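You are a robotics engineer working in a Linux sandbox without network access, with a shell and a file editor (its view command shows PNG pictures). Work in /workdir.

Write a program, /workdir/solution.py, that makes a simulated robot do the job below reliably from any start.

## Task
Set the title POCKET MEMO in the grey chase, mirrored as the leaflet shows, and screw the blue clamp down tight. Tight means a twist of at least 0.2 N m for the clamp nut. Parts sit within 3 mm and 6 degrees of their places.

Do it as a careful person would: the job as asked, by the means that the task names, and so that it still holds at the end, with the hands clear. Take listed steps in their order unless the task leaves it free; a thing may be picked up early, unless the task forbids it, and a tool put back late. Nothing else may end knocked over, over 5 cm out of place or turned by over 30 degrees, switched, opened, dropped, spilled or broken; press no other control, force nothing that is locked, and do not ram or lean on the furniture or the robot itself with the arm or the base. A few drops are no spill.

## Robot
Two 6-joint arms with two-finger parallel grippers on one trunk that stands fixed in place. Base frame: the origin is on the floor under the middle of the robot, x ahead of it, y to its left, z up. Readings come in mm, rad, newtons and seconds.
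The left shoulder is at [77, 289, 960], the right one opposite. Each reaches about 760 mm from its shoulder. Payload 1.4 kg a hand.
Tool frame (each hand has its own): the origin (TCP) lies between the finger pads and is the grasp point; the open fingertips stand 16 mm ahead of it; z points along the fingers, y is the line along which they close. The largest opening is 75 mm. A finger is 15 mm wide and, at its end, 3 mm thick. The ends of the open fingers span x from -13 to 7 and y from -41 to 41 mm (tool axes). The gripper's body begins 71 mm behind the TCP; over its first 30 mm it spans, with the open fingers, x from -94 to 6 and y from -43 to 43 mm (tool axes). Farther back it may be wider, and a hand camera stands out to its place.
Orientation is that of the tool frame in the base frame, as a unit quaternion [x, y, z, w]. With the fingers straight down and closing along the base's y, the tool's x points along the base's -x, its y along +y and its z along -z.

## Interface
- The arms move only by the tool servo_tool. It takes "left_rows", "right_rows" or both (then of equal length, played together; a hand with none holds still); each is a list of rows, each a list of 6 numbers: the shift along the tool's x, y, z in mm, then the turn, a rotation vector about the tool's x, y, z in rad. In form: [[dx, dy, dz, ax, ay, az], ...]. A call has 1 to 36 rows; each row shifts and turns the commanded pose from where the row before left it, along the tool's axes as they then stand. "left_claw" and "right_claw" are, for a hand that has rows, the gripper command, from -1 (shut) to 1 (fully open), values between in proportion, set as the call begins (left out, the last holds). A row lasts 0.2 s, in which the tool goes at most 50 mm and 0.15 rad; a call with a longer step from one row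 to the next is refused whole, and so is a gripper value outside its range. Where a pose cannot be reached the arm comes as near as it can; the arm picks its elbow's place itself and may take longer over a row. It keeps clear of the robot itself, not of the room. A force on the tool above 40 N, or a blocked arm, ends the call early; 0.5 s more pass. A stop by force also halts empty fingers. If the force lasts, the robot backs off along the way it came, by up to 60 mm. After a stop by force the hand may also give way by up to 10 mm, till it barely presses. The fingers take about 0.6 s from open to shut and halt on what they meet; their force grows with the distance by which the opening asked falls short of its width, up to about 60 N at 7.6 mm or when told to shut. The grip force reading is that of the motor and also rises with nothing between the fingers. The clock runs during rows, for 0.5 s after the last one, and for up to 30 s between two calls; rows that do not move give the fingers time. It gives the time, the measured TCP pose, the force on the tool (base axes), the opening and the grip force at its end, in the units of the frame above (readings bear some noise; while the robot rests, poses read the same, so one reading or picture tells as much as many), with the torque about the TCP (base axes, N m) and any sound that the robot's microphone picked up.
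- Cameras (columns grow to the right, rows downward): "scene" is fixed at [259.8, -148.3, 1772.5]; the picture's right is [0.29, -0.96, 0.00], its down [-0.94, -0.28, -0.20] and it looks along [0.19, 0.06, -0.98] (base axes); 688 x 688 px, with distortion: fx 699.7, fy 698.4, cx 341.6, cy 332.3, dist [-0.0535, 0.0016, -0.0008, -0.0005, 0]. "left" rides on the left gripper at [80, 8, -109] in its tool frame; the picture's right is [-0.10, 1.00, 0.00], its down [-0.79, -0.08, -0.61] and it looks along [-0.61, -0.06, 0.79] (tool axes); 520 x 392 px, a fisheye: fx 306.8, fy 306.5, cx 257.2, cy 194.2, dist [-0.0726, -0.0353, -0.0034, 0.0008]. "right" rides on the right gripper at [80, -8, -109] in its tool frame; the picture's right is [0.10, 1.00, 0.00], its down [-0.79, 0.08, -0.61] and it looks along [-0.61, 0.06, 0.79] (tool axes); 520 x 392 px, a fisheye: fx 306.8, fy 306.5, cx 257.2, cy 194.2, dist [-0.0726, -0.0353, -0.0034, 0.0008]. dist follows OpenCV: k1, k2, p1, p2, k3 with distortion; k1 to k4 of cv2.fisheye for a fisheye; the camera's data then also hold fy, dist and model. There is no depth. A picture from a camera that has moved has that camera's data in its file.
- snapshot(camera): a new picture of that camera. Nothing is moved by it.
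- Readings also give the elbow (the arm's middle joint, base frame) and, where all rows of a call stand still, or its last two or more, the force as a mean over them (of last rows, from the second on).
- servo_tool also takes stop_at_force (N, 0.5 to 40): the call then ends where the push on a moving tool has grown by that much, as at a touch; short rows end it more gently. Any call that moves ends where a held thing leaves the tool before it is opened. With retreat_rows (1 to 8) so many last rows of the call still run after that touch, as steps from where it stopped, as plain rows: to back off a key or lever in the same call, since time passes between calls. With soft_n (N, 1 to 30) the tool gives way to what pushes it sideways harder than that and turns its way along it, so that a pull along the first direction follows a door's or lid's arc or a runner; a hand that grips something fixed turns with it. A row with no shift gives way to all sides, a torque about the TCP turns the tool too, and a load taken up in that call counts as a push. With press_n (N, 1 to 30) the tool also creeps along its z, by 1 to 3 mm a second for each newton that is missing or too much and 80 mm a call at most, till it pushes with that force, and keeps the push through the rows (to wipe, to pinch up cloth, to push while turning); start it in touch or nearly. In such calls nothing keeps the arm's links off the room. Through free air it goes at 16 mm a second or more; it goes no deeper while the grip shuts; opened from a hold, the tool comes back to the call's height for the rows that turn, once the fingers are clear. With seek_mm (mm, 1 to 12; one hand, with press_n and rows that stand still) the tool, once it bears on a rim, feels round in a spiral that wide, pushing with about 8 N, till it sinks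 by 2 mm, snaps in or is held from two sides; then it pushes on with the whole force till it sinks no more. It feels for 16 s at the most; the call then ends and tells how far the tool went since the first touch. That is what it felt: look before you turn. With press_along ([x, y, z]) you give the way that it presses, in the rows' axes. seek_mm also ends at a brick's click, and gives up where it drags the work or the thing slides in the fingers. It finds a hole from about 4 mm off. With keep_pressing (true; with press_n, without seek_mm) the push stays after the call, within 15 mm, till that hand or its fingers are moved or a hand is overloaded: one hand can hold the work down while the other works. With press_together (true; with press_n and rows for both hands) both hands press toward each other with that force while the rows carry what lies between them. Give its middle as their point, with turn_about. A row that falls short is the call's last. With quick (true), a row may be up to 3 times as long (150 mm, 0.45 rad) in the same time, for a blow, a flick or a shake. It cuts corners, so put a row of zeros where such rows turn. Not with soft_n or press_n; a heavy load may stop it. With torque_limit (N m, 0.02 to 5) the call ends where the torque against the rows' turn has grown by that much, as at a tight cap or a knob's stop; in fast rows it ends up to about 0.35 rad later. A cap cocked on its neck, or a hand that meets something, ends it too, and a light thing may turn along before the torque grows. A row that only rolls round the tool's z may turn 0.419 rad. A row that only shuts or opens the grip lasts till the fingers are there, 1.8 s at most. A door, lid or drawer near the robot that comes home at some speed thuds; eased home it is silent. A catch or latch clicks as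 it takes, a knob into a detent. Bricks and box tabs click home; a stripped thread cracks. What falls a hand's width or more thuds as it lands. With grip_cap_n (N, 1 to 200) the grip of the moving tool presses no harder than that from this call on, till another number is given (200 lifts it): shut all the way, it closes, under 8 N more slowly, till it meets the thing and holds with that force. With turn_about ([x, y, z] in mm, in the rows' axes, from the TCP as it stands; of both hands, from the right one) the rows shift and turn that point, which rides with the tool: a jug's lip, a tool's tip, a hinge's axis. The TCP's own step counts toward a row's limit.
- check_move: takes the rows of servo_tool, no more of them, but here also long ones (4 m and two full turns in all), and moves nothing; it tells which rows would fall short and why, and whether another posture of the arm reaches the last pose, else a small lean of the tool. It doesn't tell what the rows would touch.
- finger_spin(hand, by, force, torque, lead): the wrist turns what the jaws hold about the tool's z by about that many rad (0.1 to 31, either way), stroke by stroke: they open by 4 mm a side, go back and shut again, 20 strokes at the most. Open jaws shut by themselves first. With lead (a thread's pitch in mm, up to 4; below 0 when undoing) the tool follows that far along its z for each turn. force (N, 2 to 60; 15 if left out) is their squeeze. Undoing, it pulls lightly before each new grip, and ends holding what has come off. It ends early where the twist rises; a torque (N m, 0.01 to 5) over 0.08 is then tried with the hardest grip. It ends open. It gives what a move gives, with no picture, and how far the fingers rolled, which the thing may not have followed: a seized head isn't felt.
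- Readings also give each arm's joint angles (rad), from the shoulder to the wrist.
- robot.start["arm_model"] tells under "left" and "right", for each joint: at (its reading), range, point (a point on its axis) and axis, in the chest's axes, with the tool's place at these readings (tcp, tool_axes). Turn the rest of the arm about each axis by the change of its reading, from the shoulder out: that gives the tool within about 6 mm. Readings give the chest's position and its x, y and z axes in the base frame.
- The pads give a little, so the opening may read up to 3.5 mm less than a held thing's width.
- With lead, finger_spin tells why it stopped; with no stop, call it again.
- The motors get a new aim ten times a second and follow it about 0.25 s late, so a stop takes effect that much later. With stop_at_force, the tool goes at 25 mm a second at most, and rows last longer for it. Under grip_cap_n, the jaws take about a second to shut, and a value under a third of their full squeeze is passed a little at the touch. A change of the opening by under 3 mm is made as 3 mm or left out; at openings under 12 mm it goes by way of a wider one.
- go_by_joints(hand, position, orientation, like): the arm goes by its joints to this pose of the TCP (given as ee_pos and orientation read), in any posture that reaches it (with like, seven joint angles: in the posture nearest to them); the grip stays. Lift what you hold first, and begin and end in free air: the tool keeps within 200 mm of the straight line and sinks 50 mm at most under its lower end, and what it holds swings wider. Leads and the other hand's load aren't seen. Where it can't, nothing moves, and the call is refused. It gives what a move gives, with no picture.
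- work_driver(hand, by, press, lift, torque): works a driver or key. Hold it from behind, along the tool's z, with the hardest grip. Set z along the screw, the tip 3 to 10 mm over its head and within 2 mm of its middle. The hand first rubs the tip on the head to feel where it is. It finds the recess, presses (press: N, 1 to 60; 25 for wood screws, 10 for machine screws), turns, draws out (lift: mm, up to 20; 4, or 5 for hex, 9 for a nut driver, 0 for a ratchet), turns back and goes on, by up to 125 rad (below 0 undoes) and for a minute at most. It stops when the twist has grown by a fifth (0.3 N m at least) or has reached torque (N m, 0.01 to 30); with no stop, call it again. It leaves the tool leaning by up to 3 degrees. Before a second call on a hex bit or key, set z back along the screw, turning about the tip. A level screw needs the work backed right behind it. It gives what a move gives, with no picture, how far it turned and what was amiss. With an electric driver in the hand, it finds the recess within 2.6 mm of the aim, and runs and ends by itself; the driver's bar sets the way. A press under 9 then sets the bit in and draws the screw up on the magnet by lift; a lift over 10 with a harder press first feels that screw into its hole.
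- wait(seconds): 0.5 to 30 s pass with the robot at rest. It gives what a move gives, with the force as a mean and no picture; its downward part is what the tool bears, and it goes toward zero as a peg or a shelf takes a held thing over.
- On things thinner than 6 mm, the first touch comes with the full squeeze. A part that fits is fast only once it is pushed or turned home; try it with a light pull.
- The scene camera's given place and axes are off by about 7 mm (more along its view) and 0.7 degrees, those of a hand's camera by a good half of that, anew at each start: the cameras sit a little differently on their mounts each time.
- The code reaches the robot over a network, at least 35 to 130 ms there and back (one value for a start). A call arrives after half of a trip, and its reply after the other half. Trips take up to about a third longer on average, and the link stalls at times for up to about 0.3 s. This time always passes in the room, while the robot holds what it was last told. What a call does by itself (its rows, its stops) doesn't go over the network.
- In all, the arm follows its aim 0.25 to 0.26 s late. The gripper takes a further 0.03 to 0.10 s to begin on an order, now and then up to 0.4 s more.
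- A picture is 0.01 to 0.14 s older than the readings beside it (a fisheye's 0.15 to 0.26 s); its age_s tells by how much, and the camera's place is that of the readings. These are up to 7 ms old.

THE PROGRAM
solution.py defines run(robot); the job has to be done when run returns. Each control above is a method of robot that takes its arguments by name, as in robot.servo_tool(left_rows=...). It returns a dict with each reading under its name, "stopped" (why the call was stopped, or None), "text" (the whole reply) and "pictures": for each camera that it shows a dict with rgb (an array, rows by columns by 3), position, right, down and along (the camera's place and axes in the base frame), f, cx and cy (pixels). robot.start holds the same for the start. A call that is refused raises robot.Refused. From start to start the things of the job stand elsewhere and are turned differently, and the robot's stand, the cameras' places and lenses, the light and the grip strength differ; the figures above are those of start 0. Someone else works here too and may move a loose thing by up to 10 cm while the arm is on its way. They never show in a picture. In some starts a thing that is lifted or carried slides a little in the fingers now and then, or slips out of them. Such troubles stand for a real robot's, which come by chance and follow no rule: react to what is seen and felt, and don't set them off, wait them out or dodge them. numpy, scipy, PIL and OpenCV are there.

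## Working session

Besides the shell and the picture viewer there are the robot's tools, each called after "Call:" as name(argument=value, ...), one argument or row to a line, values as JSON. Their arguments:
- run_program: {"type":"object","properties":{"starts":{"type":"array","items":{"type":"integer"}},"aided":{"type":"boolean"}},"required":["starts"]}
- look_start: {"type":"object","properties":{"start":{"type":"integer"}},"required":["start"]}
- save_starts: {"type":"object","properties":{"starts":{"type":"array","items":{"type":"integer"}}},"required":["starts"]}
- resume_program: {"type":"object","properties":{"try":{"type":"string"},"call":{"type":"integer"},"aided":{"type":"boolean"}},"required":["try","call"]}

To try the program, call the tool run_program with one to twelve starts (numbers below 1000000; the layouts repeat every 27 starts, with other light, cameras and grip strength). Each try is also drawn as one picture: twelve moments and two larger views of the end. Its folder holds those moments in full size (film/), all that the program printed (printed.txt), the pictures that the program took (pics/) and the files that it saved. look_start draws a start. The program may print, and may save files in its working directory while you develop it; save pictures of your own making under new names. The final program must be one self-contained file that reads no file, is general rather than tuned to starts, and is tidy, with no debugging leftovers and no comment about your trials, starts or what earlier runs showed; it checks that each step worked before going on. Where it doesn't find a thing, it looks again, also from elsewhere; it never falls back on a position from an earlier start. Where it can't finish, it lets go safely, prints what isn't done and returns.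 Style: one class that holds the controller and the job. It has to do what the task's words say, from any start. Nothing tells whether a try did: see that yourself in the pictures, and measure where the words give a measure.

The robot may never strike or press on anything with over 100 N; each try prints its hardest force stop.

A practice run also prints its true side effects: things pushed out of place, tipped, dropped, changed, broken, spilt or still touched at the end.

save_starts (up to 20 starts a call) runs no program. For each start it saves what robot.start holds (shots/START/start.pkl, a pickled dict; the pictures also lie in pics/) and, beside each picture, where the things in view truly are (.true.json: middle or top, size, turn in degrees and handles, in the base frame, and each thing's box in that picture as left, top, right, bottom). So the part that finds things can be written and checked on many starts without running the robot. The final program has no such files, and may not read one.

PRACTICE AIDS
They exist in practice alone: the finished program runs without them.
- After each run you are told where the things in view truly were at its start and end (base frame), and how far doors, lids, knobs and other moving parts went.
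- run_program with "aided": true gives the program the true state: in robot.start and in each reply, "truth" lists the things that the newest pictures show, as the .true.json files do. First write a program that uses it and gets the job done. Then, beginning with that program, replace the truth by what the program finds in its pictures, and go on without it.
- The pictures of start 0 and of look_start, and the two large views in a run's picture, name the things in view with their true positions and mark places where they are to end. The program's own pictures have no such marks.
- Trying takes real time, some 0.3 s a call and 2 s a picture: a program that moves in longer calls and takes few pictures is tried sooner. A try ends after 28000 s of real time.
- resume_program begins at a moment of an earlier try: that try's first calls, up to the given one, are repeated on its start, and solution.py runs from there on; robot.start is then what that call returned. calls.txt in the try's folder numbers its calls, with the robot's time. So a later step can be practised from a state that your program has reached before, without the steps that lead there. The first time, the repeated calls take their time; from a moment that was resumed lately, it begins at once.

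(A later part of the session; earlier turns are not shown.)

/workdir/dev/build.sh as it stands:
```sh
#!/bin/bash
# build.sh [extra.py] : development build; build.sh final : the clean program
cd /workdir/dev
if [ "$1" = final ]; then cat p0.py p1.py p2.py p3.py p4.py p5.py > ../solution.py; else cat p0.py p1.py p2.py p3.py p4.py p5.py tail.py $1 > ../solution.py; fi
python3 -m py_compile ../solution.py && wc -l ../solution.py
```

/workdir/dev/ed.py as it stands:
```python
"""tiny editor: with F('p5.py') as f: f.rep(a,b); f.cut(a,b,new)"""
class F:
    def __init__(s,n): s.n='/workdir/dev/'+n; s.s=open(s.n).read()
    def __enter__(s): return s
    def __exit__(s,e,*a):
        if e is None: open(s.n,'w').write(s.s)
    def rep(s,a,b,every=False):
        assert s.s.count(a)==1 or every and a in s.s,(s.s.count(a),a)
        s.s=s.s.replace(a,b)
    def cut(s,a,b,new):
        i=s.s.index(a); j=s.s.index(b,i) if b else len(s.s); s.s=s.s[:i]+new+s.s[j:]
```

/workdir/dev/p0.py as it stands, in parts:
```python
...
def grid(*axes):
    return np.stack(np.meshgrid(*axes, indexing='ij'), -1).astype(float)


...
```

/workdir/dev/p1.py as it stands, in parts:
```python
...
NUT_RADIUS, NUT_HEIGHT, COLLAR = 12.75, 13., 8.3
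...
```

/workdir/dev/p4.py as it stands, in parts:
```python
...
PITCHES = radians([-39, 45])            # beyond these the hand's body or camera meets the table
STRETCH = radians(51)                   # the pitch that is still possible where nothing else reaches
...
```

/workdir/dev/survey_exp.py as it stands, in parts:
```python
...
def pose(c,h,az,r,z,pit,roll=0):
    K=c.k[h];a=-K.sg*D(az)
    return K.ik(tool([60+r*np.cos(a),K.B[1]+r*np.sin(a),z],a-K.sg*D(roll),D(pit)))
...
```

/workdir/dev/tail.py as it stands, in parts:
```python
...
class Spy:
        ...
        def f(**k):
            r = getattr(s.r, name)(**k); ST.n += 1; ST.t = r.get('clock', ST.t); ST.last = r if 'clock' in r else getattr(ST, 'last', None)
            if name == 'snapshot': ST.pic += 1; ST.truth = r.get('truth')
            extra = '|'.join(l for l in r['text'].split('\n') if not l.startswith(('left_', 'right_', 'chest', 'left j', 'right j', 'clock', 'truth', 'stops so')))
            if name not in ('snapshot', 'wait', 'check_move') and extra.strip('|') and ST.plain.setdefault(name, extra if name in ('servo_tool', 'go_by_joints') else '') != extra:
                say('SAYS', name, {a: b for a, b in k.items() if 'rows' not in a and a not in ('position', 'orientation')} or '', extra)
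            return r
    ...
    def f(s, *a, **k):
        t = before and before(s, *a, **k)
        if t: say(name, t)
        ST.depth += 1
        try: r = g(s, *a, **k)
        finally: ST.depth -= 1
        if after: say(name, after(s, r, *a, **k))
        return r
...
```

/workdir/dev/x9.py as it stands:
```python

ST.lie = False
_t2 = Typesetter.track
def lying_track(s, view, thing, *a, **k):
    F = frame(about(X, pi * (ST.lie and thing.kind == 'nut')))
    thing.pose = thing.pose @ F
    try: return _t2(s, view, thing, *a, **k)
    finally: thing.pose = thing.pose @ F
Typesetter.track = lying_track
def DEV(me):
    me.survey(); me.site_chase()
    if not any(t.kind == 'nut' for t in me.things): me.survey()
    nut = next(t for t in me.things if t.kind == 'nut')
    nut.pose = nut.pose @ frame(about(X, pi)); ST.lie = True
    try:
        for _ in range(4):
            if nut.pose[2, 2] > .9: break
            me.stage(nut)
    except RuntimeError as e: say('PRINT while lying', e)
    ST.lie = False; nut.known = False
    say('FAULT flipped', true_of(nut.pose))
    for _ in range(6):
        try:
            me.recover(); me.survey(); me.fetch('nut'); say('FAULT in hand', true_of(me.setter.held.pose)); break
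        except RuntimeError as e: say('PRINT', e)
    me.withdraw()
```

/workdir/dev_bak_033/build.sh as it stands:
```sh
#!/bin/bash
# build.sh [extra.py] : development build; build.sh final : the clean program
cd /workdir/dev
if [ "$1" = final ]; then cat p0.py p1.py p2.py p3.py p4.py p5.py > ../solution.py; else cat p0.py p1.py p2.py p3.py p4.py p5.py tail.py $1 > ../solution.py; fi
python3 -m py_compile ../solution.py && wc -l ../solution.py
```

View /workdir/runs/045_start266/film.png

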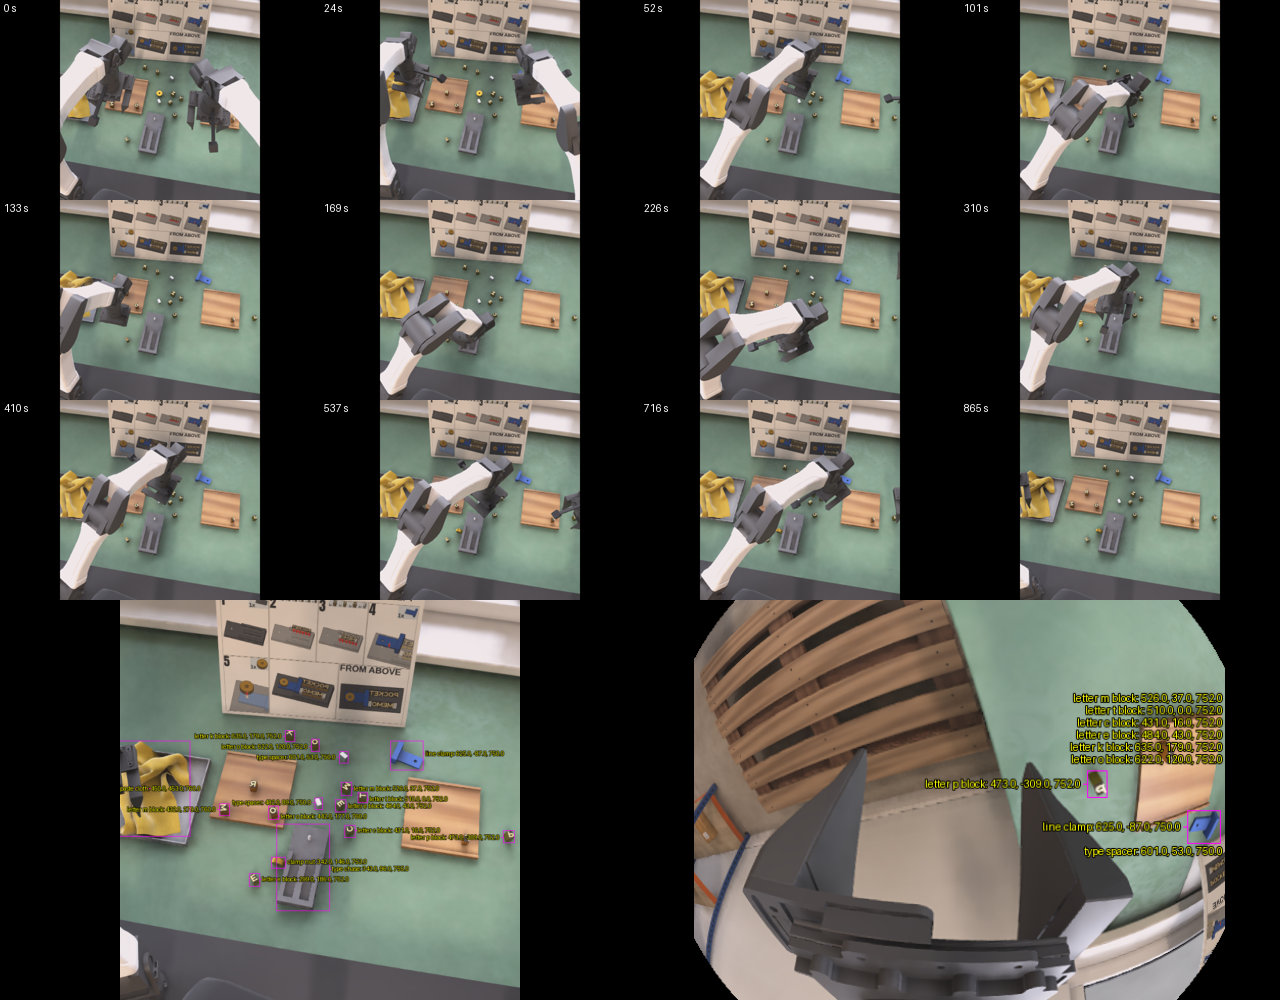

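```bash
cd /workdir/dev; cat p4.py
```

```text
# ---------------------------------------------------------------- planning grips

MARGINS = (1, 3, 6, 10)                 # sideways room that a hand may be left
PITCHES = radians([-39, 45])            # beyond these the hand's body or camera meets the table
STRETCH = radians(51)                   # the pitch that is still possible where nothing else reaches
HOVER = 38.                             # how far above its goal a hand stops to look
SOFTEST = 5.8                           # mm / N; in a softer posture the chase's weight blocks the arm
HANDLES = dict(clamp=CLAMP[0], chase=np.array([[-3.4, -6.35, 0], [19.4, 6.35, RAIL]]))


def handle(kind):
    """The box by which a part is gripped."""
    return HANDLES.get(kind, SHAPES[kind].bounds)


def twins(thing):
    """The turns that leave a part as it is."""
    if thing.kind == 'nut':
        return frame(about(Z, radians(np.arange(0, 360, 15))))
    flips = rot(pi * np.array([0 * Z, Z, X, Y]))
    return frame(flips[:4 if thing.kind == 'spacer' else 2 if thing.kind == 'O' and abs(thing.nick) < 1 else 1])


def levelled(pose):
    """The pose laid on its nearest face."""
    R = pose[..., :3, :3]
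    axis = abs(R[..., 2:, :]).argmax(-1)[..., None]
    up = np.take_along_axis(R * np.sign(R[..., 2:, :]), axis, -1)[..., 0]
    turn = np.cross(up, Z)
    return nudged(pose, np.concatenate([0 * turn, turn / np.sinc(np.arccos(np.minimum(up[..., 2:], 1)) / pi)], -1))


def relief(ground, things):
    """The heights to clear, widened by each of the margins."""
    height = ground.height.astype(np.float32)
    for thing in things:
        boxes = SHAPES[thing.kind].boxes if thing.kind in HANDLES else [handle(thing.kind)]
        for box in [*boxes, STUD_BOX] if thing.kind == 'chase' else boxes:
            np.maximum(height, carry(thing.pose, corners(box))[:, 2].max() - TABLE, out=height, where=footprint(thing.pose, box))
    return np.stack([cv2.dilate(height, disc(margin)) for margin in MARGINS], -1) + TABLE


def hand_points(opening, width):
    """Points on the hand's outside, and on the way that its fingers close."""
    points = []
    for z in (16, 11, 5, -3, -13, -22, -31, -41, -51, -61, -70):
        (flat, thick, _), (flare, _, _) = ([np.interp(-z, -side[:, 2], column) for column in side.T]
                                           for side in (FINGER[::2], FINGER[1::2]))
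        across = [width / 2, opening / 2, opening / 2 + thick]
        points.append(grid(np.linspace(flare, flat, int((flat - flare) / 8) + 2), np.r_[across, np.negative(across)], [z]))
    points += [grid(np.arange(-96, 10, 8), span(48, 8), [-69]), grid([-97], span(48, 8), [-57, -85, -101, -130]),
               grid([64, 80, 97], span(24, 8), [-92, -109, -126])]
    return np.vstack([part.reshape(-1, 3) for part in points])


def room(heights, poses, points):
    """For each pose of these points, how many of the margins they keep."""
    batches = (carry(batch, points) for batch in np.array_split(poses, len(poses) // 200 + 1))
    return np.concatenate([(batch[..., 2:] > lookup(heights, batch) + 1).all(1).sum(1) for batch in batches])


def reach(arm, poses):
    """The leeway that the arm has at the poses and above them."""
    return np.minimum(leeway(solve(arm, poses)), leeway(solve(arm, shifted(poses, HOVER * Z))))


def softness(arm, q):
    """How many mm a newton of load pulls the tool off its command."""
    slopes = jacobian(arm.hand, q)[..., :3, :]
    return norm((slopes * slopes[..., 2:, :] / STIFFNESS).sum(-1), axis=-1)


def futility(tools, failed, radius=15):
    """The cost of tool poses that are like some that have failed."""
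    return sum(3 * (norm(between(tool, tools) * (1, 1, 1, 90, 90, 90), axis=-1) < radius) for tool in failed)


def unease(leeways, rooms):
    """The cost of working near the joints' limits or near other things."""
    return np.where(leeways > .03, .1 / np.maximum(leeways, .03), np.inf) + np.array([np.inf, 3, 1, .3, 0])[rooms]


def grip_pose(kind, pose, yaw, pitch, depth, ahead=0.):
    """The tool's pose that has the fingertips this deep below the top of the part's handle."""
    box, R = handle(kind), tool_axes(yaw, pitch)
    place = carry(pose, box.mean(0) + 2.5 * Z * (abs(pose[2, 2]) < .7)) - R[..., 2] * 11 - (R[..., 0].T * ahead).T
    top = carry(pose, corners(box))[:, 2].max() if kind in HANDLES else extent(kind, pose)[1]
    place[..., 2] = top - depth - (R[..., 2, :] @ (FINGER[:2] * (1, 0, 1)).T).min(-1)
    return frame(R, place)


def setting_grip(kind):
    """The tool's pose on a part for setting it: over its hole, or above the rails and just behind its leading face."""
    width, _, height = np.ptp(SHAPES[kind].bounds, axis=0)
    if kind == 'clamp':
        return shifted(grip_pose(kind, np.eye(4), pi, 0, height + .5), X * (HOLE[0] - CLAMP[0, :, 0].mean()))
    if kind == 'nut':
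        return grip_pose(kind, np.eye(4), pi, 0, height - 3)
    return grip_pose(kind, np.eye(4), pi, 0, height - RAIL - .7, max(9 - width / 2, 1))


def setting_width(kind):
    return np.ptp(SHAPES[kind].boxes[-1, :, 1]) if kind == 'clamp' else np.ptp(SHAPES[kind].bounds[:, 1])


def setting_grips(arm, thing, poses, heights, failed):
    """For each upright pose of a part, its best grip for setting and the cost of that."""
    width, poses = setting_width(thing.kind), poses[:, None] @ twins(thing)
    tools = levelled(poses) @ setting_grip(thing.kind)
    leeways = np.where(poses[..., 2, 2] > .985, reach(arm, tools), 0)
    rooms = np.zeros(leeways.shape, int)
    rooms[leeways > .03] = room(heights, shifted(tools[leeways > .03], 3 * Z * (thing.kind == 'clamp')), hand_points(width + 16, width))
    costs = unease(leeways, rooms) + futility(tools, failed)
    best = np.arange(len(poses)), costs.argmin(1)
    return tools[best], costs[best]


def grips(arm, thing, heights, failed):
    """The best way for the arm to take the part from each side, with the pitch that would then right it."""
    found, box, upright = [], handle(thing.kind), twins(thing)
    sides = [(pose, 1) for pose in thing.pose @ upright] if thing.kind == 'nut' else [
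        (max(thing.pose @ upright, key=lambda pose: pose[2, 2]), axis) for axis in range(3)]
    for pose, axis in sides:
        slant = pose[2, axis]
        if abs(slant) > (.1 if thing.kind == 'nut' else .42) or (thing.kind == 'chase' and axis != 1):
            continue
        squeeze = np.r_[0, 0, 0, slant * np.cross(Z, pose[:3, axis])]
        pose = nudged(pose, squeeze)
        width, height = np.ptp(box[:, axis]), abs(pose[2, :3]) @ np.ptp(box, axis=0)
        for closing in [pose[:3, axis]] if thing.kind == 'nut' else [pose[:3, axis], -pose[:3, axis]]:
            yaw = heading(np.cross(closing, Z))
            twists = dict(nut=[0], chase=span(16, 8)).get(thing.kind, span(24, 12))
            twist, pitch, depth, ahead = grid(radians(twists), [*np.linspace(*PITCHES, 15), STRETCH],
                                              np.linspace(min(height - 2.5, 13), 6.5, 3), [0, -3, 3, -7]).reshape(-1, 4).T
            squares, middle = grip_pose(thing.kind, pose, yaw, pitch, depth, ahead), carry(pose, box.mean(0))
            tools = frame(about(pose[:3, 0] if thing.kind == 'chase' else Z, twist), middle) @ shifted(squares, -middle)
            leeways, costs, openings = reach(arm, tools), np.full(len(tools), np.inf), np.zeros(len(tools))
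            near = np.flatnonzero(leeways > .03)
            for extra in (13,) if thing.kind == 'chase' else (22, 15, 9):
                cost = unease(leeways[near], room(heights, tools[near], hand_points(width + extra, width))) + (22 - extra) / 8
                openings[near[cost < costs[near]]] = width + extra
                costs[near] = np.minimum(costs[near], cost)
            costs += pitch ** 2 + 3 * (pitch == STRETCH) + 20 * twist ** 2 + 15 / depth + ahead ** 2 / 9 + 30 * slant ** 2
            costs += futility(tools, failed)
            if thing.kind == 'chase':
                costs += 2 * np.maximum(softness(arm, solve(arm, tools)) - 4, 0) ** 2 + 20 * (leeways < .065) + 200 * twist ** 2
            ends = [pose, pose @ upright[2]] if thing.kind == 'spacer' and pose[2, 2] < .7 else [pose]
            rightings = [-np.arctan2(closing @ np.cross(end[:3, 2], Z), end[2, 2]) for end in ends if axis != 2]
            rightings = [turn for one in rightings for turn in ((pi / 2, -pi / 2) if abs(one) > 2.4 else (one,))]
            for righting in rightings + [0] * int(pose[2, 2] < .7):
                left = abs(np.clip(pitch + righting, *PITCHES) - pitch - righting)
                total = costs + np.where(left < radians(13), 30 * left ** 2, np.inf)
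                best = total.argmin()
                if np.isfinite(total[best]):
                    found.append(Record(arm=arm, tool=tools[best], opening=openings[best], width=width, cost=total[best],
                                        carried=inv(squares[best]) @ nudged(thing.pose, squeeze),
                                        pitch=np.clip(pitch[best] + righting, *PITCHES)))
    return found


def free_spots(kind, ground, heights, keep_out, near):
    """Roomy places on the bare table with their costs, the nearest first."""
    free = ground.bare & ~keep_out & (heights[..., 0] <= TABLE)
    gap = cv2.distanceTransform(np.uint8(np.pad(free[1:], ((1, 0), (0, 0)))), cv2.DIST_L2, 5)
    spots = grid(np.arange(240, 640, 28), span(448, 28), [TABLE]).reshape(-1, 3)
    spots = spots[lookup(gap, spots) > norm(SHAPES[kind].high) + 14]
    costs = norm(spots[:, :2] - near, axis=1) / 100 + 60 / lookup(gap, spots)
    return spots[np.argsort(costs)], np.sort(costs)


def set_down(grip, thing, spots, heights, setter, failed):
    """The best place to put a part that is held so: ready for the setter's grip, or else lying across its arm."""
    handy = np.flatnonzero(norm((spots[0] - SHOULDER[grip.arm.hand])[:, :2], axis=1) < 540)[:60]
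    places, place_costs = (np.repeat(values[handy], 15, 0) for values in spots)
    yaws = heading(places - SHOULDER[grip.arm.hand]) + np.tile(np.linspace(-2.1, 2.1, 15), len(handy))
    tools = frame(tool_axes(yaws, grip.pitch))
    poses = tools @ grip.carried
    shifts = places - poses[:, :3, 3]
    shifts[:, 2] = TABLE - extent(thing.kind, poses[0])[0]
    tools, poses = shifted(tools, shifts), levelled(shifted(poses, shifts))
    leeways = reach(grip.arm, tools)
    near = np.flatnonzero(leeways > .06)
    if not len(near):
        return None
    tools, poses = tools[near], poses[near]
    rooms = room(heights, shifted(tools, 3 * Z * (thing.kind == 'clamp')), hand_points(grip.width + 12, grip.width))
    costs = place_costs[near] + unease(leeways[near], rooms) + 11 * (1 - (poses[0] @ twins(thing))[:, 2, 2].max())
    costs += np.minimum(2 * setting_grips(setter, thing, poses, heights, failed)[1], 9) + futility(tools, failed, 70)
    costs += 3 * (poses[:, :3, 2] * about(Z, heading(poses[:, :3, 3] - SHOULDER[setter.hand]))[..., 0]).sum(1) ** 2
    best = costs.argmin()
    return Record(tool=tools[best], pose=poses[best], cost=costs[best]) if np.isfinite(costs[best]) else None


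# ---------------------------------------------------------------- planning the chase's place

KNURL = 10.         # the fingertips' height in the chase when they turn the nut, clear of the clamp's tongue
STROKE_END = 1.7    # how far the hand rolls either way on the nut


def seats():
    """The parts with their poses in the chase, in the leaflet's order."""
    for y, row in ((SLOT, 'POCKET'), (-SLOT, ['spacer', *'MEMO', 'spacer'])):
        for kind, end in zip(row, WALL - np.cumsum([WIDTH[kind] for kind in row])):
            yield kind, frame(p=(end + WIDTH[kind] / 2, y, SHAPES[kind].high[2]))
    yield 'clamp', frame(p=(STUD[0] - HOLE[0], 0, SHAPES['clamp'].high[2]))
    yield 'nut', frame(p=(*STUD[:2], np.ptp(CLAMP[1, :, 2]) + NUT_HEIGHT / 2))


def on_stud(arm, stud, rolls):
    """Tool poses with the fingertips about this point of the stud."""
    R = tool_axes(heading(stud - SHOULDER[arm.hand]) + rolls)
    return frame(R, stud + 1.5 * R[..., 0] + FINGER[0, 2] * Z)


def awkwardness(arm, poses):
    """How ill the arm works at a chase that lies so; it does best with the end wall facing its shoulder."""
    out = poses[..., :3, 3] - SHOULDER[arm.hand]
    askew = wrapped(heading(-poses[..., :3, 0]) - heading(out))
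    tools = np.concatenate([poses[..., None, :, :] @ [seat @ setting_grip(kind) for kind, seat in list(seats())[::6]],
                            on_stud(arm, carry(poses, [[*STUD[:2], KNURL]]), np.array([-STROKE_END, STROKE_END]))], -3)
    cramp = np.maximum(.1 - leeway(solve(arm, tools)).min(-1), 0)
    return (askew / .35) ** 2 + (np.maximum(abs(norm(out[..., :2], axis=-1) - 345) - 25, 0) / 20) ** 2 + (cramp / .025) ** 2


def on_bare_table(ground, poses, margin):
    """Whether a chase at these poses has that much bare table round it."""
    body = grid(*[np.linspace(-half, half, 15) for half in CHASE[0, 1, :2] + margin], [0]).reshape(-1, 3)
    return lookup(ground.bare, carry(poses, body)).all(-1)


def in_the_way(pieces, poses):
    """The pieces that a chase at one of these poses would come too near to."""
    return [piece for piece in pieces if (abs(carry(inv(poses), piece.pose[:3, 3])[..., :2])
                                          < CHASE[0, 1, :2] + norm(SHAPES[piece.kind].high[:2]) + 14).all(-1).any()]


def sites(arms, ground, pieces):
    """Places for the chase, each with its cost and the pieces that stand in the way."""
    for arm in arms:
        swing, out, askew = grid(radians(np.arange(-25, 61, 4)), np.arange(290, 411, 15), span(3, .2)).reshape(-1, 3).T
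        swing = swing * -SIDE[arm.hand]
        places = SHOULDER[arm.hand] * (1, 1, 0) + about(Z, swing)[..., 0] * out[:, None] + (TABLE + FLOOR) * Z
        poses = frame(about(Z, swing + askew + pi), places)
        poses = poses[on_bare_table(ground, poses, 12)]
        for pose, cost in zip(poses, awkwardness(arm, poses)):
            blockers = in_the_way(pieces, pose)
            yield Record(pose=pose, blockers=blockers, cost=cost + 1.5 * len(blockers))


def haul(holds, chase, places, heights):
    """The best way to carry the chase to one of the sites, clear of all; None if there is none."""
    body, start, best = grid(span(90, 9), span(43, 8.6), [0]).reshape(-1, 3), levelled(chase.pose), None
    holds = [grip for grip in holds if softness(grip.arm, solve(grip.arm, grip.tool)) < SOFTEST]
    for site in sorted(places, key=lambda site: site.cost):
        if best and site.cost > best.cost - 3:
            break
        step = between(start, site.pose)
        for grip, turn in product(holds, (step[5], step[5] - np.sign(step[5]) * 2 * pi)):
            poses = nudged(start, np.linspace(0, 1, 25)[:, None] * np.r_[step[:2], 0, 0, 0, turn])
            lift = lookup(heights[..., -1], carry(poses, body)).max() - TABLE + 20
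            cost = site.cost + grip.cost + lift / 20 + norm(step[:2]) / 150 + abs(turn) / 3
            if not best or cost < best.cost:
                tools = poses @ inv(start) @ grip.tool
                path = solve(grip.arm, shifted(tools, lift * Z))
                if min(leeway(path).min(), reach(grip.arm, tools[-1])) > .05 and softness(grip.arm, path).max() < SOFTEST:
                    best = Record(grip=grip, tools=tools, lift=lift, end=site.pose, blockers=site.blockers, cost=cost)
    return best


def tug(holds, chase, ground, pieces):
    """The best way to draw a chase that lies too far out to be lifted nearer over the table; None if there is none."""
    start, ways = levelled(chase.pose), []
    for grip, swerve, length in product(holds, span(1.2, .15), range(50, 131, 20)):
        inward = about(Z, heading(SHOULDER[grip.arm.hand] - start[:3, 3]) + swerve)[:, 0]
        poses = shifted(start, np.outer(np.linspace(0, length, 9), inward))
        tools = poses @ inv(start) @ grip.tool
        path, blockers = solve(grip.arm, tools), in_the_way(pieces, poses[3:])
        first, last = softness(grip.arm, path[[0, -1]])
        if on_bare_table(ground, poses[1:], 1).all() and leeway(path).min() > .03 and last < first - .4:
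            cost = grip.cost / 4 + 5 * max(last, 4.5) + 1.5 * len(blockers)
            ways.append(Record(grip=grip, tools=tools, lift=0, end=poses[-1], blockers=blockers, cost=cost))
    return min(ways, key=lambda way: way.cost, default=None)
```

```bash
cd /workdir/dev; for s in 263 264; do ./d 045 $s 28 80 | grep -E "nut|TROUBLE|check_grip|put" | cut -c1-170; done; sed -n 1,60p tail.py; grep -n "NUT" p0.py p1.py | head -20; grep -n "FINGER =" -A3 p0.py p1.py
```

```text
140 p029 take nut left (618.8 -20.8 746.5 y0.0 t0.1) tool (613.3 -15.3 757.7 y135.0 t45.0) open 46 cost 3.0 call 84
161 p030 track nut 0.68/71 (615.1 -19.3 744.9 y-0.0 t0.4) T:nu [ 3.9 -0.7 1.1] y25 t0
165 p031 track nut 0.58/72 (615.2 -17.4 744.4 y-0.0 t0.3) T:nu [ 3.8 -2.6 1.6] y25 t0
170 p032 track nut 0.58/72 (615.0 -17.7 744.2 y-0.0 t0.3) T:nu [ 4. -2.3 1.8] y25 t0
176 p033 track nut 0.63/72 (615.5 -17.8 744.6 y-0.0 t0.4) T:nu [ 3.5 -2.2 1.4] y25 t0
181 p034 track nut 0.58/72 (615.6 -17.7 744.5 y-0.0 t0.3) T:nu [ 3.4 -2.3 1.5] y25 t0
186 p035 check_grip 0.46/70 w24.4 at [-1.5 0. 11.6] pitch 127.5 T:nu [ 2.6 -2.3 -2.1] y27 t1
186 p035 put (268.8 230.1 762.9 y-96.9 t39.0)
196 p036 check_grip 0.45/72 w24.4 at [-1.5 1. 11.6] pitch 127.7 T:nu [ 1.9 -2. -2.1] y172 t84
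204 p037 track nut 0.42/65 (271.5 221.7 752.7 y-97.7 t89.7) T:nu [1.5 0.3 0.3] y173 t90
204 p037 take nut right (271.5 221.7 752.7 y-97.7 t89.7) tool (270.1 211.5 771.0 y-97.7 t45.0) open 46 cost 3.4 call 118
216 p038 track nut 0.61/97 (270.6 221.0 751.8 y83.7 t89.7) T:nu [2.4 1. 1.2] y173 t90
220 p039 track nut 0.58/95 (270.9 221.0 751.0 y83.1 t89.9) T:nu [2.1 1. 2. ] y173 t90
225 p040 track nut 0.54/94 (270.0 221.3 751.1 y82.5 t89.9) T:nu [3. 0.7 1.9] y173 t90
231 p041 track nut 0.57/95 (270.0 221.1 751.3 y83.8 t89.9) T:nu [3. 0.9 1.7] y173 t90
232 p041 TROUBLE the fingers have missed the nut lastfit 0.53/69
232 p041 PRINT while lying the fingers have missed the nut
317 p068 take nut left (276.3 231.0 752.0 y-177.8 t90.0) tool (275.9 240.4 769.2 y-87.8 t39.0) open 46 cost 2.6 call 205
360 p069 track nut 0.45/65 (275.1 231.0 752.7 y-178.1 t89.7) T:nu [ 0.9 -0. 0.3] y-177 t90
364 p070 track nut 0.42/68 (274.9 230.9 752.9 y-177.1 t89.9) T:nu [1.1 0.1 0.1] y-177 t90
369 p071 track nut 0.45/68 (274.8 231.2 752.8 y-177.5 t89.9) T:nu [ 1.2 -0.2 0.2] y-177 t90
374 p072 check_grip 0.42/50 w24.0 at [-5. 1. 21.2] pitch -51.2 T:nu [2.4 0.2 1.9] y-175 t90
374 p072 put (293.9 242.5 759.3 y93.4 t45.0)
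384 p073 check_grip 0.51/25 w24.0 at [-3.1 2. 21. ] pitch -58.9 T:nu [-1.5 0.8 0.8] y-15 t7
392 p074 track nut 0.62/72 (292.8 228.7 746.5 y3.1 t0.1) T:nu [ 0.2 0.3 -0.5] y-16 t0
392 p074 take nut left (292.8 228.7 746.5 y123.1 t0.0) tool (292.8 228.7 759.0 y123.1 t0.0) open 40 cost 0.0 call 233
398 p075 track nut 0.70/71 (293.5 227.4 746.5 y123.1 t0.0) T:nu [-0.5 1.6 -0.5] y-16 t0
401 p076 track nut 0.55/71 (292.6 227.5 746.4 y123.1 t0.0) T:nu [ 0.4 1.5 -0.4] y-16 t0
406 p077 check_grip 0.63/47 w24.4 at [-1.2 -0.1 11.5] pitch -0.0 T:nu [ 0.4 0.8 -0.6] y-16 t0
410 p077 put (295.6 225.2 758.0 y110.6 t0.0)
414 p078 check_grip 0.63/47 w24.4 at [-1.3 -0.1 11.7] pitch -0.1 T:nu [-0. 1.2 0.4] y-28 t0
424 p079 track nut 0.70/71 (294.5 225.1 746.5 y110.4 t0.0) T:nu [-0.5 1.9 -0.5] y-29 t0
106 p028 check_grip 0.73/52 w11.5 at [-1.9 0. 15. ] pitch 9.4 T:t [ 0.2 1. -1.1] y-93 t0
106 p028 put (352.4 251.8 766.7 y153.5 t9.1)
111 p029 check_grip 0.67/52 w11.5 at [-2. 0. 15.2] pitch 9.4 T:t [0.5 1.4 0.4] y-117 t0
161 p033 take nut left (334.5 32.0 746.1 y-0.0 t0.1) tool (330.7 38.8 757.3 y120.0 t45.0) open 46 cost 2.6 call 103
194 p034 track nut 0.72/72 (331.1 33.0 745.3 y-0.0 t0.5) T:nu [ 3.9 -0. 0.7] y22 t0
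197 p035 track nut 0.62/54 (330.1 34.9 744.4 y0.0 t0.5) T:nu [ 4.9 -1.9 1.6] y22 t0
202 p036 check_grip 0.31/39 w24.5 at [ 1.4 -0. 13.5] pitch 135.0 T:nu [ 6.7 -5.8 -0.2] y20 t1
202 p036 put (269.0 298.5 763.0 y96.3 t39.0)
208 p037 check_grip 0.42/38 w24.5 at [-0.4 -0. 14.9] pitch 122.6 T:nu [0.7 3.8 2.6] y6 t85
216 p038 track nut 0.50/66 (270.9 305.1 752.6 y6.4 t89.8) T:nu [0.1 3.9 0.4] y7 t90
216 p038 take nut left (270.9 305.1 752.6 y6.4 t89.8) tool (269.9 314.4 769.9 y-83.6 t39.0) open 46 cost 4.3 call 125
227 p039 track nut 0.45/87 (269.3 310.9 752.5 y6.9 t89.8) T:nu [ 1.7 -1.9 0.5] y7 t90
230 p040 track nut 0.40/94 (269.8 311.7 752.5 y6.7 t89.9) T:nu [ 1.2 -2.7 0.5] y7 t90
232 p040 TROUBLE the fingers have missed the nut lastfit 0.42/70
232 p040 PRINT while lying the fingers have missed the nut
310 p067 take nut left (295.5 254.7 746.3 y120.0 t0.0) tool (295.5 254.7 758.8 y120.0 t0.0) open 40 cost 0.0 call 203
348 p068 track nut 0.71/71 (295.5 254.3 746.2 y120.0 t0.0) T:nu [ 0.5 0.7 -0.2] y-20 t0
353 p069 track nut 0.52/71 (295.1 253.5 745.7 y120.0 t0.2) T:nu [0.9 1.5 0.3] y-20 t0
358 p070 track nut 0.56/71 (295.3 253.2 745.7 y120.0 t0.2) T:nu [0.7 1.8 0.3] y-20 t0
362 p071 check_grip 0.67/49 w24.5 at [-2.1 -0. 12. ] pitch -0.5 T:nu [ 0.9 1.7 -0. ] y-20 t0
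366 p071 put (294.8 281.7 758.6 y123.6 t0.0)
370 p072 check_grip 0.72/49 w24.5 at [-2.3 -0. 12.3] pitch -0.4 T:nu [0.9 2.1 1.9] y-16 t0
378 p073 track nut 0.78/71 (296.9 280.1 746.2 y123.6 t0.1) T:nu [ 1.1 1.9 -0.2] y-16 t0


# ---- development logging
import pickle, time, traceback, functools
np.set_printoptions(precision=1, suppress=True, linewidth=200)
LOG, OUT, ST = [], open('dev.txt', 'w'), Record(plain={'servo_tool': '', 'go_by_joints': ''}, t=0, n=0, pic=0, depth=0, truth=None, t0=time.time(), me=None)
def say(*a): print('%5.0f p%03d ' % (ST.t, ST.pic) + ' ' * ST.depth + ' '.join(map(str, a)), file=OUT, flush=True)
def pp(T): return '(%.1f %.1f %.1f y%.1f t%.1f)' % (*T[:3, 3], np.degrees(heading(T[:3, 0])), np.degrees(np.arccos(np.clip(abs(T[2, 2]), 0, 1))))
def dd(d): return '[%.1f %.1f %.1f|%.1f %.1f %.1f]' % (*d[:3], *np.degrees(d[3:]))
def true_of(pose):
    c = [t for t in ST.truth or [] if 'centre' in t and norm(np.array(t['centre'][:2]) - pose[:2, 3]) < 12 and 'board' not in t['name']]
    return ' T:%s %s y%d t%d' % (c[0]['name'][:8], (np.array(c[0]['centre']) - pose[:3, 3]).round(1), c[0]['yaw'], c[0]['tilt']) if c else ''
def slim(x):
    if isinstance(x, Record): return Record(**{k: slim(v) for k, v in vars(x).items() if k not in ('marks', 'grip', 'rgb', 'tone', 'field', 'free', 'change', 'ground')})
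    if isinstance(x, list): return [slim(v) for v in x]
    return x.copy() if isinstance(x, np.ndarray) else x
class Spy:
    def __init__(s, r):
        s.r = r; s.start = dict(r.start); s.Refused = r.Refused
        if len(s.start.get('pictures') or ()) < 2:
            s.start = dict(r.wait(seconds=.5)); s.start['pictures'] = {h: r.snapshot(camera=h)['pictures'][h] for h in SIDE}; ST.pic = 2
    def __getattr__(s, name):
        def f(**k):
            r = getattr(s.r, name)(**k); ST.n += 1; ST.t = r.get('clock', ST.t); ST.last = r if 'clock' in r else getattr(ST, 'last', None)
            if name == 'snapshot': ST.pic += 1; ST.truth = r.get('truth')
            extra = '|'.join(l for l in r['text'].split('\n') if not l.startswith(('left_', 'right_', 'chest', 'left j', 'right j', 'clock', 'truth', 'stops so')))
            if name not in ('snapshot', 'wait', 'check_move') and extra.strip('|') and ST.plain.setdefault(name, extra if name in ('servo_tool', 'go_by_joints') else '') != extra:
                say('SAYS', name, {a: b for a, b in k.items() if 'rows' not in a and a not in ('position', 'orientation')} or '', extra)
            return r
        return f
def wrap(name, before=None, after=None):
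    g = getattr(Typesetter, name, None)
    if g is None: return
    def f(s, *a, **k):
        t = before and before(s, *a, **k)
        if t: say(name, t)
        ST.depth += 1
        try: r = g(s, *a, **k)
        finally: ST.depth -= 1
        if after: say(name, after(s, r, *a, **k))
        return r
    setattr(Typesetter, name, f)
def snapped(s, v, arm): LOG.append(('view', ST.pic, slim(v), slim(s.things), ST.truth)); return v
_snap = Typesetter.snap
Typesetter.snap = lambda s, arm: snapped(s, _snap(s, arm), arm)
_search = search
def search(*a, **k): ST.fit = _search(*a, **k); return ST.fit
_require = require
def require(c, t):
    if not c: say('TROUBLE', t, 'lastfit %.2f/%d' % (ST.fit.score, ST.fit.count) if hasattr(ST, 'fit') else ''); LOG.append(('trouble', ST.pic, t))
    _require(c, t)
def found(s, r, views, near):
    LOG.append(('survey', ST.pic, slim(views), slim(s.things), Record(**{k: slim(v) if k == 'chase' else np.float16(v) if v.dtype == float else v for k, v in vars(s.ground).items()}), slim(s.arms)))
    return ' '.join('%s%s' % (t.kind, pp(t.pose).split(' t')[0] + ('L)' if abs(t.pose[2, 2]) < .9 else ')')) for t in s.things if t.seat is None) + ' call %d' % ST.n
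wrap('find_all', after=found)
wrap('track', after=lambda s, r, v, t, *a, **k: LOG.append(('fit', ST.pic, slim(r))) or '%s %.2f/%d %s%s' % (t.kind, r.score, r.count, pp(r.pose), true_of(r.pose)))
wrap('check_grip', after=lambda s, r, v: LOG.append(('fit', ST.pic, slim(r))) or '%.2f/%d w%.1f at %s pitch %.1f%s' % (r.score, r.count, v.arm.opening, v.arm.carried[:3, 3], np.degrees(np.arctan2(v.arm.carried[0, 2], -v.arm.carried[2, 2])), true_of(r.pose)))
wrap('glide', before=lambda s, arm, *g, **k: setattr(ST, 'q0', arm.q), after=lambda s, r, arm, *goals, **k: LOG.append(('glide', ST.pic, arm.hand, ST.q0, arm.q, arm.command, k.get('free', True), arm.load, solve(arm, goals[-1]))) or 'miss %s%s' % (dd(between(s.tool(arm), goals[-1])), ' load %.1f' % arm.load if arm.load else ''))
wrap('twist', after=lambda s, r, arm, roll, tips, pace: '%.2f tq %.2f trail %.0f w %.1f' % (roll, r, (arm.command - arm.q)[5] * 1e3, arm.opening))
wrap('take', before=lambda s, g, t: '%s %s %s tool %s open %d cost %.1f call %d' % (t.kind, g.arm.hand, pp(t.pose), pp(g.tool), g.opening, getattr(g, 'cost', 0), ST.n))
p1.py:66:NUT_RADIUS, NUT_HEIGHT, COLLAR = 12.75, 13., 8.3
p1.py:71:    halves, top = np.array([[12, 4, 0], [9, 9, 0], [4, 12, 0]]) + Z * NUT_HEIGHT / 2, Z * NUT_HEIGHT / 2
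p1.py:72:    rims = circle(top, NUT_RADIUS, 2, 1, 1) + circle(3 * Z - top, NUT_RADIUS, 2, -1, 1) + circle(-top, COLLAR, 2, -1, 0)
p0.py:89:FINGER = np.array([[5.5, 2.5, 16], [-8, 2.5, 16], [6.5, 7, -13], [-28, 7, -13], [6.5, 23, -51], [-62, 23, -51],
p0.py-90-                   [6.5, 23, -70], [-94, 23, -70]])     # outer corners of a finger's cross sections
p0.py-91-HULL = np.vstack([FINGER + 37.5 * Y, (FINGER + 37.5 * Y) * (1, -1, 1), [103, 0, -124], [80, 0, -107]])    # camera last
p0.py-92-PLATE, POST = np.array([96, -98]), 95    # from a shoulder: front and top of the plate under it, and its own radius
```

```bash
cd /workdir/runs/045_start266; sed -n 100,122p calls.txt | cut -c1-220
```

```text
100 149.0 s servo_tool
101 150.1 s wait
102 150.2 s snapshot
103 160.0 s servo_tool
104 160.8 s go_by_joints
105 161.8 s wait
106 161.9 s snapshot
107 164.2 s servo_tool
108 165.2 s wait
109 165.3 s snapshot
110 166.3 s servo_tool
111 167.1 s go_by_joints
112 167.9 s go_by_joints
113 169.2 s servo_tool
114 171.4 s servo_tool
115 176.7 s servo_tool
116 179.9 s servo_tool
117 180.7 s go_by_joints
118 181.8 s wait
119 181.8 s snapshot
120 184.5 s servo_tool
121 185.3 s go_by_joints
122 186.4 s wait
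```

```bash
cd /workdir/dev; cat > /tmp/e.py <<'EOF'
from ed import F
with F('p4.py') as f:
    f.rep("""        width, height = np.ptp(box[:, axis]), abs(pose[2, :3]) @ np.ptp(box, axis=0)
""","""        width, height = np.ptp(box[:, axis]), abs(pose[2, :3]) @ np.ptp(box, axis=0)
        on_rim = thing.kind == 'nut' and abs(pose[2, 2]) < .7    # a wheel escapes fingers that end above its middle
        depths = NUT_RADIUS + np.array([8, 6, 4]) if on_rim else np.linspace(min(height - 2.5, 13), 6.5, 3)
""")
    f.rep("""            twist, pitch, depth, ahead = grid(radians(twists), [*np.linspace(*PITCHES, 15), STRETCH],
                                              np.linspace(min(height - 2.5, 13), 6.5, 3), [0, -3, 3, -7]).reshape(-1, 4).T
""","""            pitches = [*np.linspace(*PITCHES, 15), STRETCH]
            twist, pitch, depth, ahead = grid(radians(twists), pitches, depths, [0, -3, 3, -7]).reshape(-1, 4).T
""")
EOF
PYTHONPATH=. python3 /tmp/e.py; ./build.sh x9.py
```

```text
2362 ../solution.py
```

Call:
run_program(
  starts=[263,264,265,266],
  aided=true,
)

```text
start 263: the program ran to its end; ended at 478 s after 286 calls; force stops 0; side effects: none; picture: runs/046_start263/film.png
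truly, at the start (base frame, mm): type chase middle [488.0, -82.0, 755.0], turned -7.0 degrees; letter p block middle [263.0, -147.0, 752.0], turned 11.0 degrees; letter o block middle [531.0, 158.0, 760.0], turned 19.0 degrees; letter c block middle [640.0, -202.0, 752.0], turned -11.0 degrees; letter k block middle [358.0, 195.0, 752.0], turned -2.0 degrees; letter e block middle [432.0, -9.0, 752.0], turned 6.0 degrees; letter t block middle [480.0, 148.0, 760.0], turned -154.0 degrees; type spacer middle [586.0, 71.0, 750.0], turned -168.0 degrees; letter m block middle [496.0, -5.0, 752.0], turned -105.0 degrees; letter e block middle [276.0, -43.0, 752.0], turned -40.0 degrees; letter m block middle [396.0, -368.0, 752.0], turned -100.0 degrees; letter o block middle [623.0, 66.0, 752.0], turned 43.0 degrees; type spacer middle [535.0, -319.0, 750.0], turned 39.0 degrees; line clamp middle [512.0, 53.0, 750.0], turned -171.0 degrees; clamp nut middle [619.0, -20.0, 746.0], turned 25.0 degrees; eraser middle [270.0, 533.0, 754.0], turned -90.0 degrees
truly, at the end (base frame, mm): type chase middle [327.0, 56.0, 755.0], turned 138.0 degrees; letter p block middle [263.0, -147.0, 752.0], turned 11.0 degrees; letter o block middle [531.0, 158.0, 760.0], turned 19.0 degrees; letter c block middle [640.0, -202.0, 752.0], turned -11.0 degrees; letter k block middle [358.0, 195.0, 752.0], turned -2.0 degrees; letter e block middle [432.0, -9.0, 752.0], turned 6.0 degrees; letter t block middle [442.0, 210.0, 760.0], turned -153.0 degrees; type spacer middle [586.0, 71.0, 750.0], turned -168.0 degrees; letter m block middle [496.0, -5.0, 752.0], turned -105.0 degrees; letter e block middle [276.0, -43.0, 752.0], turned -40.0 degrees; letter m block middle [396.0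, -368.0, 752.0], turned -100.0 degrees; letter o block middle [623.0, 66.0, 752.0], turned 43.0 degrees; type spacer middle [535.0, -319.0, 750.0], turned 39.0 degrees; line clamp middle [512.0, 53.0, 750.0], turned -171.0 degrees; clamp nut middle [295.0, 226.0, 746.0], turned 169.0 degrees; paste cloth middle [450.0, 403.0, 760.0], its own corners [[384.0, 424.0, 745.0], [372.0, 309.0, 745.0], [479.0, 319.0, 746.0], [527.0, 439.0, 747.0]], 40% lying open

start 264: the program ran to its end; ended at 413 s after 249 calls; force stops 0; side effects: none; picture: runs/046_start264/film.png
truly, at the start (base frame, mm): type chase middle [465.0, 26.0, 755.0], turned -90.0 degrees; letter p block middle [525.0, -81.0, 752.0], turned -162.0 degrees; letter o block middle [652.0, -93.0, 752.0], turned 35.0 degrees; letter c block middle [340.0, -100.0, 752.0], turned 115.0 degrees; letter k block middle [640.0, 214.0, 752.0], turned -46.0 degrees; letter e block middle [547.0, 18.0, 752.0], turned 67.0 degrees; letter t block middle [360.0, 152.0, 752.0], turned -92.0 degrees; type spacer middle [366.0, -54.0, 750.0], turned 63.0 degrees; letter m block middle [597.0, -48.0, 752.0], turned 104.0 degrees; letter e block middle [463.0, -292.0, 752.0], turned 129.0 degrees; letter m block middle [387.0, 8.0, 752.0], turned 73.0 degrees; letter o block middle [654.0, 46.0, 752.0], turned 134.0 degrees; type spacer middle [504.0, -276.0, 750.0], turned -94.0 degrees; line clamp middle [570.0, 85.0, 750.0], turned 42.0 degrees; clamp nut middle [335.0, 33.0, 746.0], turned 22.0 degrees; letter f block middle [447.0, -218.0, 760.0], turned -90.0 degrees
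truly, at the end (base frame, mm): type chase middle [372.0, 113.0, 755.0], turned 160.0 degrees; letter p block middle [525.0, -81.0, 752.0], turned -162.0 degrees; letter o block middle [652.0, -93.0, 752.0], turned 35.0 degrees; letter c block middle [340.0, -100.0, 752.0], turned 115.0 degrees; letter k block middle [640.0, 214.0, 752.0], turned -46.0 degrees; letter e block middle [547.0, 18.0, 752.0], turned 67.0 degrees; letter t block middle [351.0, 253.0, 752.0], turned -116.0 degrees; type spacer middle [366.0, -54.0, 750.0], turned 63.0 degrees; letter m block middle [597.0, -48.0, 752.0], turned 104.0 degrees; letter e block middle [463.0, -292.0, 752.0], turned 129.0 degrees; letter m block middle [387.0, 8.0, 752.0], turned 73.0 degrees; letter o block middle [654.0, 46.0, 752.0], turned 134.0 degrees; type spacer middle [504.0, -276.0, 750.0], turned -94.0 degrees; line clamp middle [570.0, 85.0, 750.0], turned 42.0 degrees; clamp nut middle [380.0, 198.0, 746.0], turned -91.0 degrees; paste cloth middle [450.0, 453.0, 760.0], its own corners [[384.0, 474.0, 745.0], [372.0, 359.0, 745.0], [479.0, 369.0, 746.0], [527.0, 489.0, 747.0]], 40% lying open

start 265: the program ran to its end; ended at 591 s after 373 calls; force stops 0; side effects: none; picture: runs/046_start265/film.png
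truly, at the start (base frame, mm): type chase middle [457.0, 86.0, 755.0], turned -89.0 degrees; letter p block middle [311.0, -206.0, 748.0], turned 27.0 degrees; letter o block middle [368.0, 125.0, 752.0], turned 92.0 degrees; letter c block middle [450.0, -184.0, 760.0], turned 95.0 degrees; letter k block middle [447.0, 270.0, 760.0], turned -14.0 degrees; letter e block middle [556.0, 58.0, 752.0], turned 1.0 degrees; letter t block middle [379.0, 320.0, 752.0], turned 75.0 degrees; type spacer middle [619.0, 90.0, 750.0], turned -128.0 degrees; letter m block middle [371.0, 164.0, 752.0], turned 136.0 degrees; letter e block middle [423.0, -86.0, 760.0], turned -8.0 degrees; letter m block middle [380.0, -169.0, 760.0], turned -98.0 degrees; letter o block middle [612.0, 312.0, 752.0], turned -160.0 degrees; type spacer middle [347.0, 18.0, 750.0], turned -24.0 degrees; line clamp middle [543.0, 135.0, 750.0], turned -102.0 degrees; clamp nut middle [537.0, -252.0, 746.0], turned 78.0 degrees; letter r block middle [495.0, 280.0, 760.0], turned -90.0 degrees
truly, at the end (base frame, mm): type chase middle [318.0, -19.0, 755.0], turned -145.0 degrees; letter p block middle [311.0, -206.0, 748.0], turned 27.0 degrees; letter o block middle [368.0, 125.0, 752.0], turned 92.0 degrees; letter c block middle [450.0, -184.0, 760.0], turned 95.0 degrees; letter k block middle [447.0, 270.0, 760.0], turned -14.0 degrees; letter e block middle [556.0, 58.0, 752.0], turned 1.0 degrees; letter t block middle [379.0, 320.0, 752.0], turned 75.0 degrees; type spacer middle [619.0, 90.0, 750.0], turned -128.0 degrees; letter m block middle [371.0, 164.0, 752.0], turned 136.0 degrees; letter e block middle [423.0, -86.0, 760.0], turned -8.0 degrees; letter m block middle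 [380.0, -169.0, 760.0], turned -98.0 degrees; letter o block middle [612.0, 312.0, 752.0], turned -160.0 degrees; type spacer middle [408.0, -281.0, 750.0], turned -66.0 degrees; line clamp middle [543.0, 135.0, 750.0], turned -102.0 degrees; clamp nut middle [351.0, -306.0, 746.0], turned 173.0 degrees; paste cloth middle [450.0, 503.0, 760.0], its own corners [[384.0, 524.0, 745.0], [372.0, 409.0, 745.0], [479.0, 419.0, 746.0], [527.0, 539.0, 747.0]], 40% lying open

start 266: the program ran to its end; ended at 504 s after 338 calls; force stops 0; side effects: none; picture: runs/046_start266/film.png
truly, at the start (base frame, mm): type chase middle [343.0, 96.0, 755.0], turned 178.0 degrees; letter p block middle [473.0, -309.0, 752.0], turned 107.0 degrees; letter o block middle [622.0, 120.0, 752.0], turned 110.0 degrees; letter c block middle [431.0, 16.0, 752.0], turned -146.0 degrees; letter k block middle [635.0, 179.0, 752.0], turned -2.0 degrees; letter e block middle [484.0, 43.0, 752.0], turned 47.0 degrees; letter t block middle [510.0, 0.0, 752.0], turned 6.0 degrees; type spacer middle [482.0, 89.0, 750.0], turned -58.0 degrees; letter m block middle [432.0, 279.0, 760.0], turned -165.0 degrees; letter e block middle [299.0, 186.0, 752.0], turned 132.0 degrees; letter m block middle [526.0, 37.0, 752.0], turned 156.0 degrees; letter o block middle [442.0, 177.0, 760.0], turned -58.0 degrees; type spacer middle [601.0, 53.0, 750.0], turned -34.0 degrees; line clamp middle [625.0, -87.0, 750.0], turned 74.0 degrees; clamp nut middle [520.0, 95.0, 746.0], turned 90.0 degrees; letter f block middle [447.0, -218.0, 760.0], turned -90.0 degrees
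truly, at the end (base frame, mm): type chase middle [343.0, 96.0, 755.0], turned 178.0 degrees; letter p block middle [473.0, -309.0, 752.0], turned 107.0 degrees; letter o block middle [622.0, 120.0, 752.0], turned 110.0 degrees; letter c block middle [431.0, 16.0, 752.0], turned -146.0 degrees; letter k block middle [635.0, 179.0, 752.0], turned -2.0 degrees; letter e block middle [484.0, 43.0, 752.0], turned 47.0 degrees; letter t block middle [510.0, 0.0, 752.0], turned 6.0 degrees; type spacer middle [482.0, 89.0, 750.0], turned -58.0 degrees; letter m block middle [432.0, 279.0, 760.0], turned -165.0 degrees; letter e block middle [322.0, 190.0, 752.0], turned 133.0 degrees; letter m block middle [526.0, 37.0, 752.0], turned 156.0 degrees; letter o block middle [442.0, 177.0, 760.0], turned -58.0 degrees; type spacer middle [601.0, 53.0, 750.0], turned -34.0 degrees; line clamp middle [625.0, -87.0, 750.0], turned 74.0 degrees; clamp nut middle [351.0, 251.0, 746.0], turned -29.0 degrees; paste cloth middle [450.0, 453.0, 760.0], its own corners [[384.0, 474.0, 745.0], [372.0, 359.0, 745.0], [479.0, 369.0, 746.0], [527.0, 489.0, 747.0]], 40% lying open
```

```bash
cp /workdir/final_038.py /workdir/solution.py; cd /workdir/dev; ./s 046
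```

```text
== 263: p041 FAULT flipped T:clamp nu [-1.3 0.4 -0.1] y20 t180;p082 FAULT in hand T:clamp nu [ 0.2 1. -0.4] y-67 t0;p084 END real 499 s cpu 113 calls 286;

== 264: p038 nut is not where it was;p038 FAULT flipped ;p074 FAULT in hand T:clamp nu [2. 2.5 1.6] y-54 t0;p076 END real 438 s cpu 100 calls 249;

== 265: p044 FAULT flipped ;p072 nut lies other way up;p112 FAULT in hand T:clamp nu [-0.7 -0.2 -0. ] y-20 t0;p114 END real 608 s cpu 159 calls 373;

== 266: p036 FAULT flipped ;p064 nut lies other way up;p106 FAULT in hand T:clamp nu [ 0.4 -1.7 -0.2] y-30 t1;p108 END real 536 s cpu 150 calls 338;
```

```bash
cd /workdir/dev; ./build.sh final; cp ../solution.py ../final_047.py; python3 -m pyflakes ../solution.py 2>&1 | head; awk 'length>140' ../solution.py | head; cat last.py
```

```text
2252 ../solution.py
python3.13: No module named pyflakes
import sys,glob,os,cv2,numpy as np
ims=[]
for d in sorted(glob.glob('/workdir/runs/%s_*'%sys.argv[1])):
    f=max(glob.glob(d+'/pics/*.png'),key=lambda f:int(os.path.basename(f).split('_')[0]))
    im=cv2.resize(cv2.imread(f)[40:290,130:390],None,fx=2,fy=2,interpolation=cv2.INTER_CUBIC);cv2.putText(im,d.split('_')[-1],(5,20),0,.7,(255,255,255),2);ims.append(im)
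ims+=[0*ims[0]]*(-len(ims)%3)
cv2.imwrite('/workdir/v/r.png',np.vstack([np.hstack(ims[i:i+3]) for i in range(0,len(ims),3)]))
```

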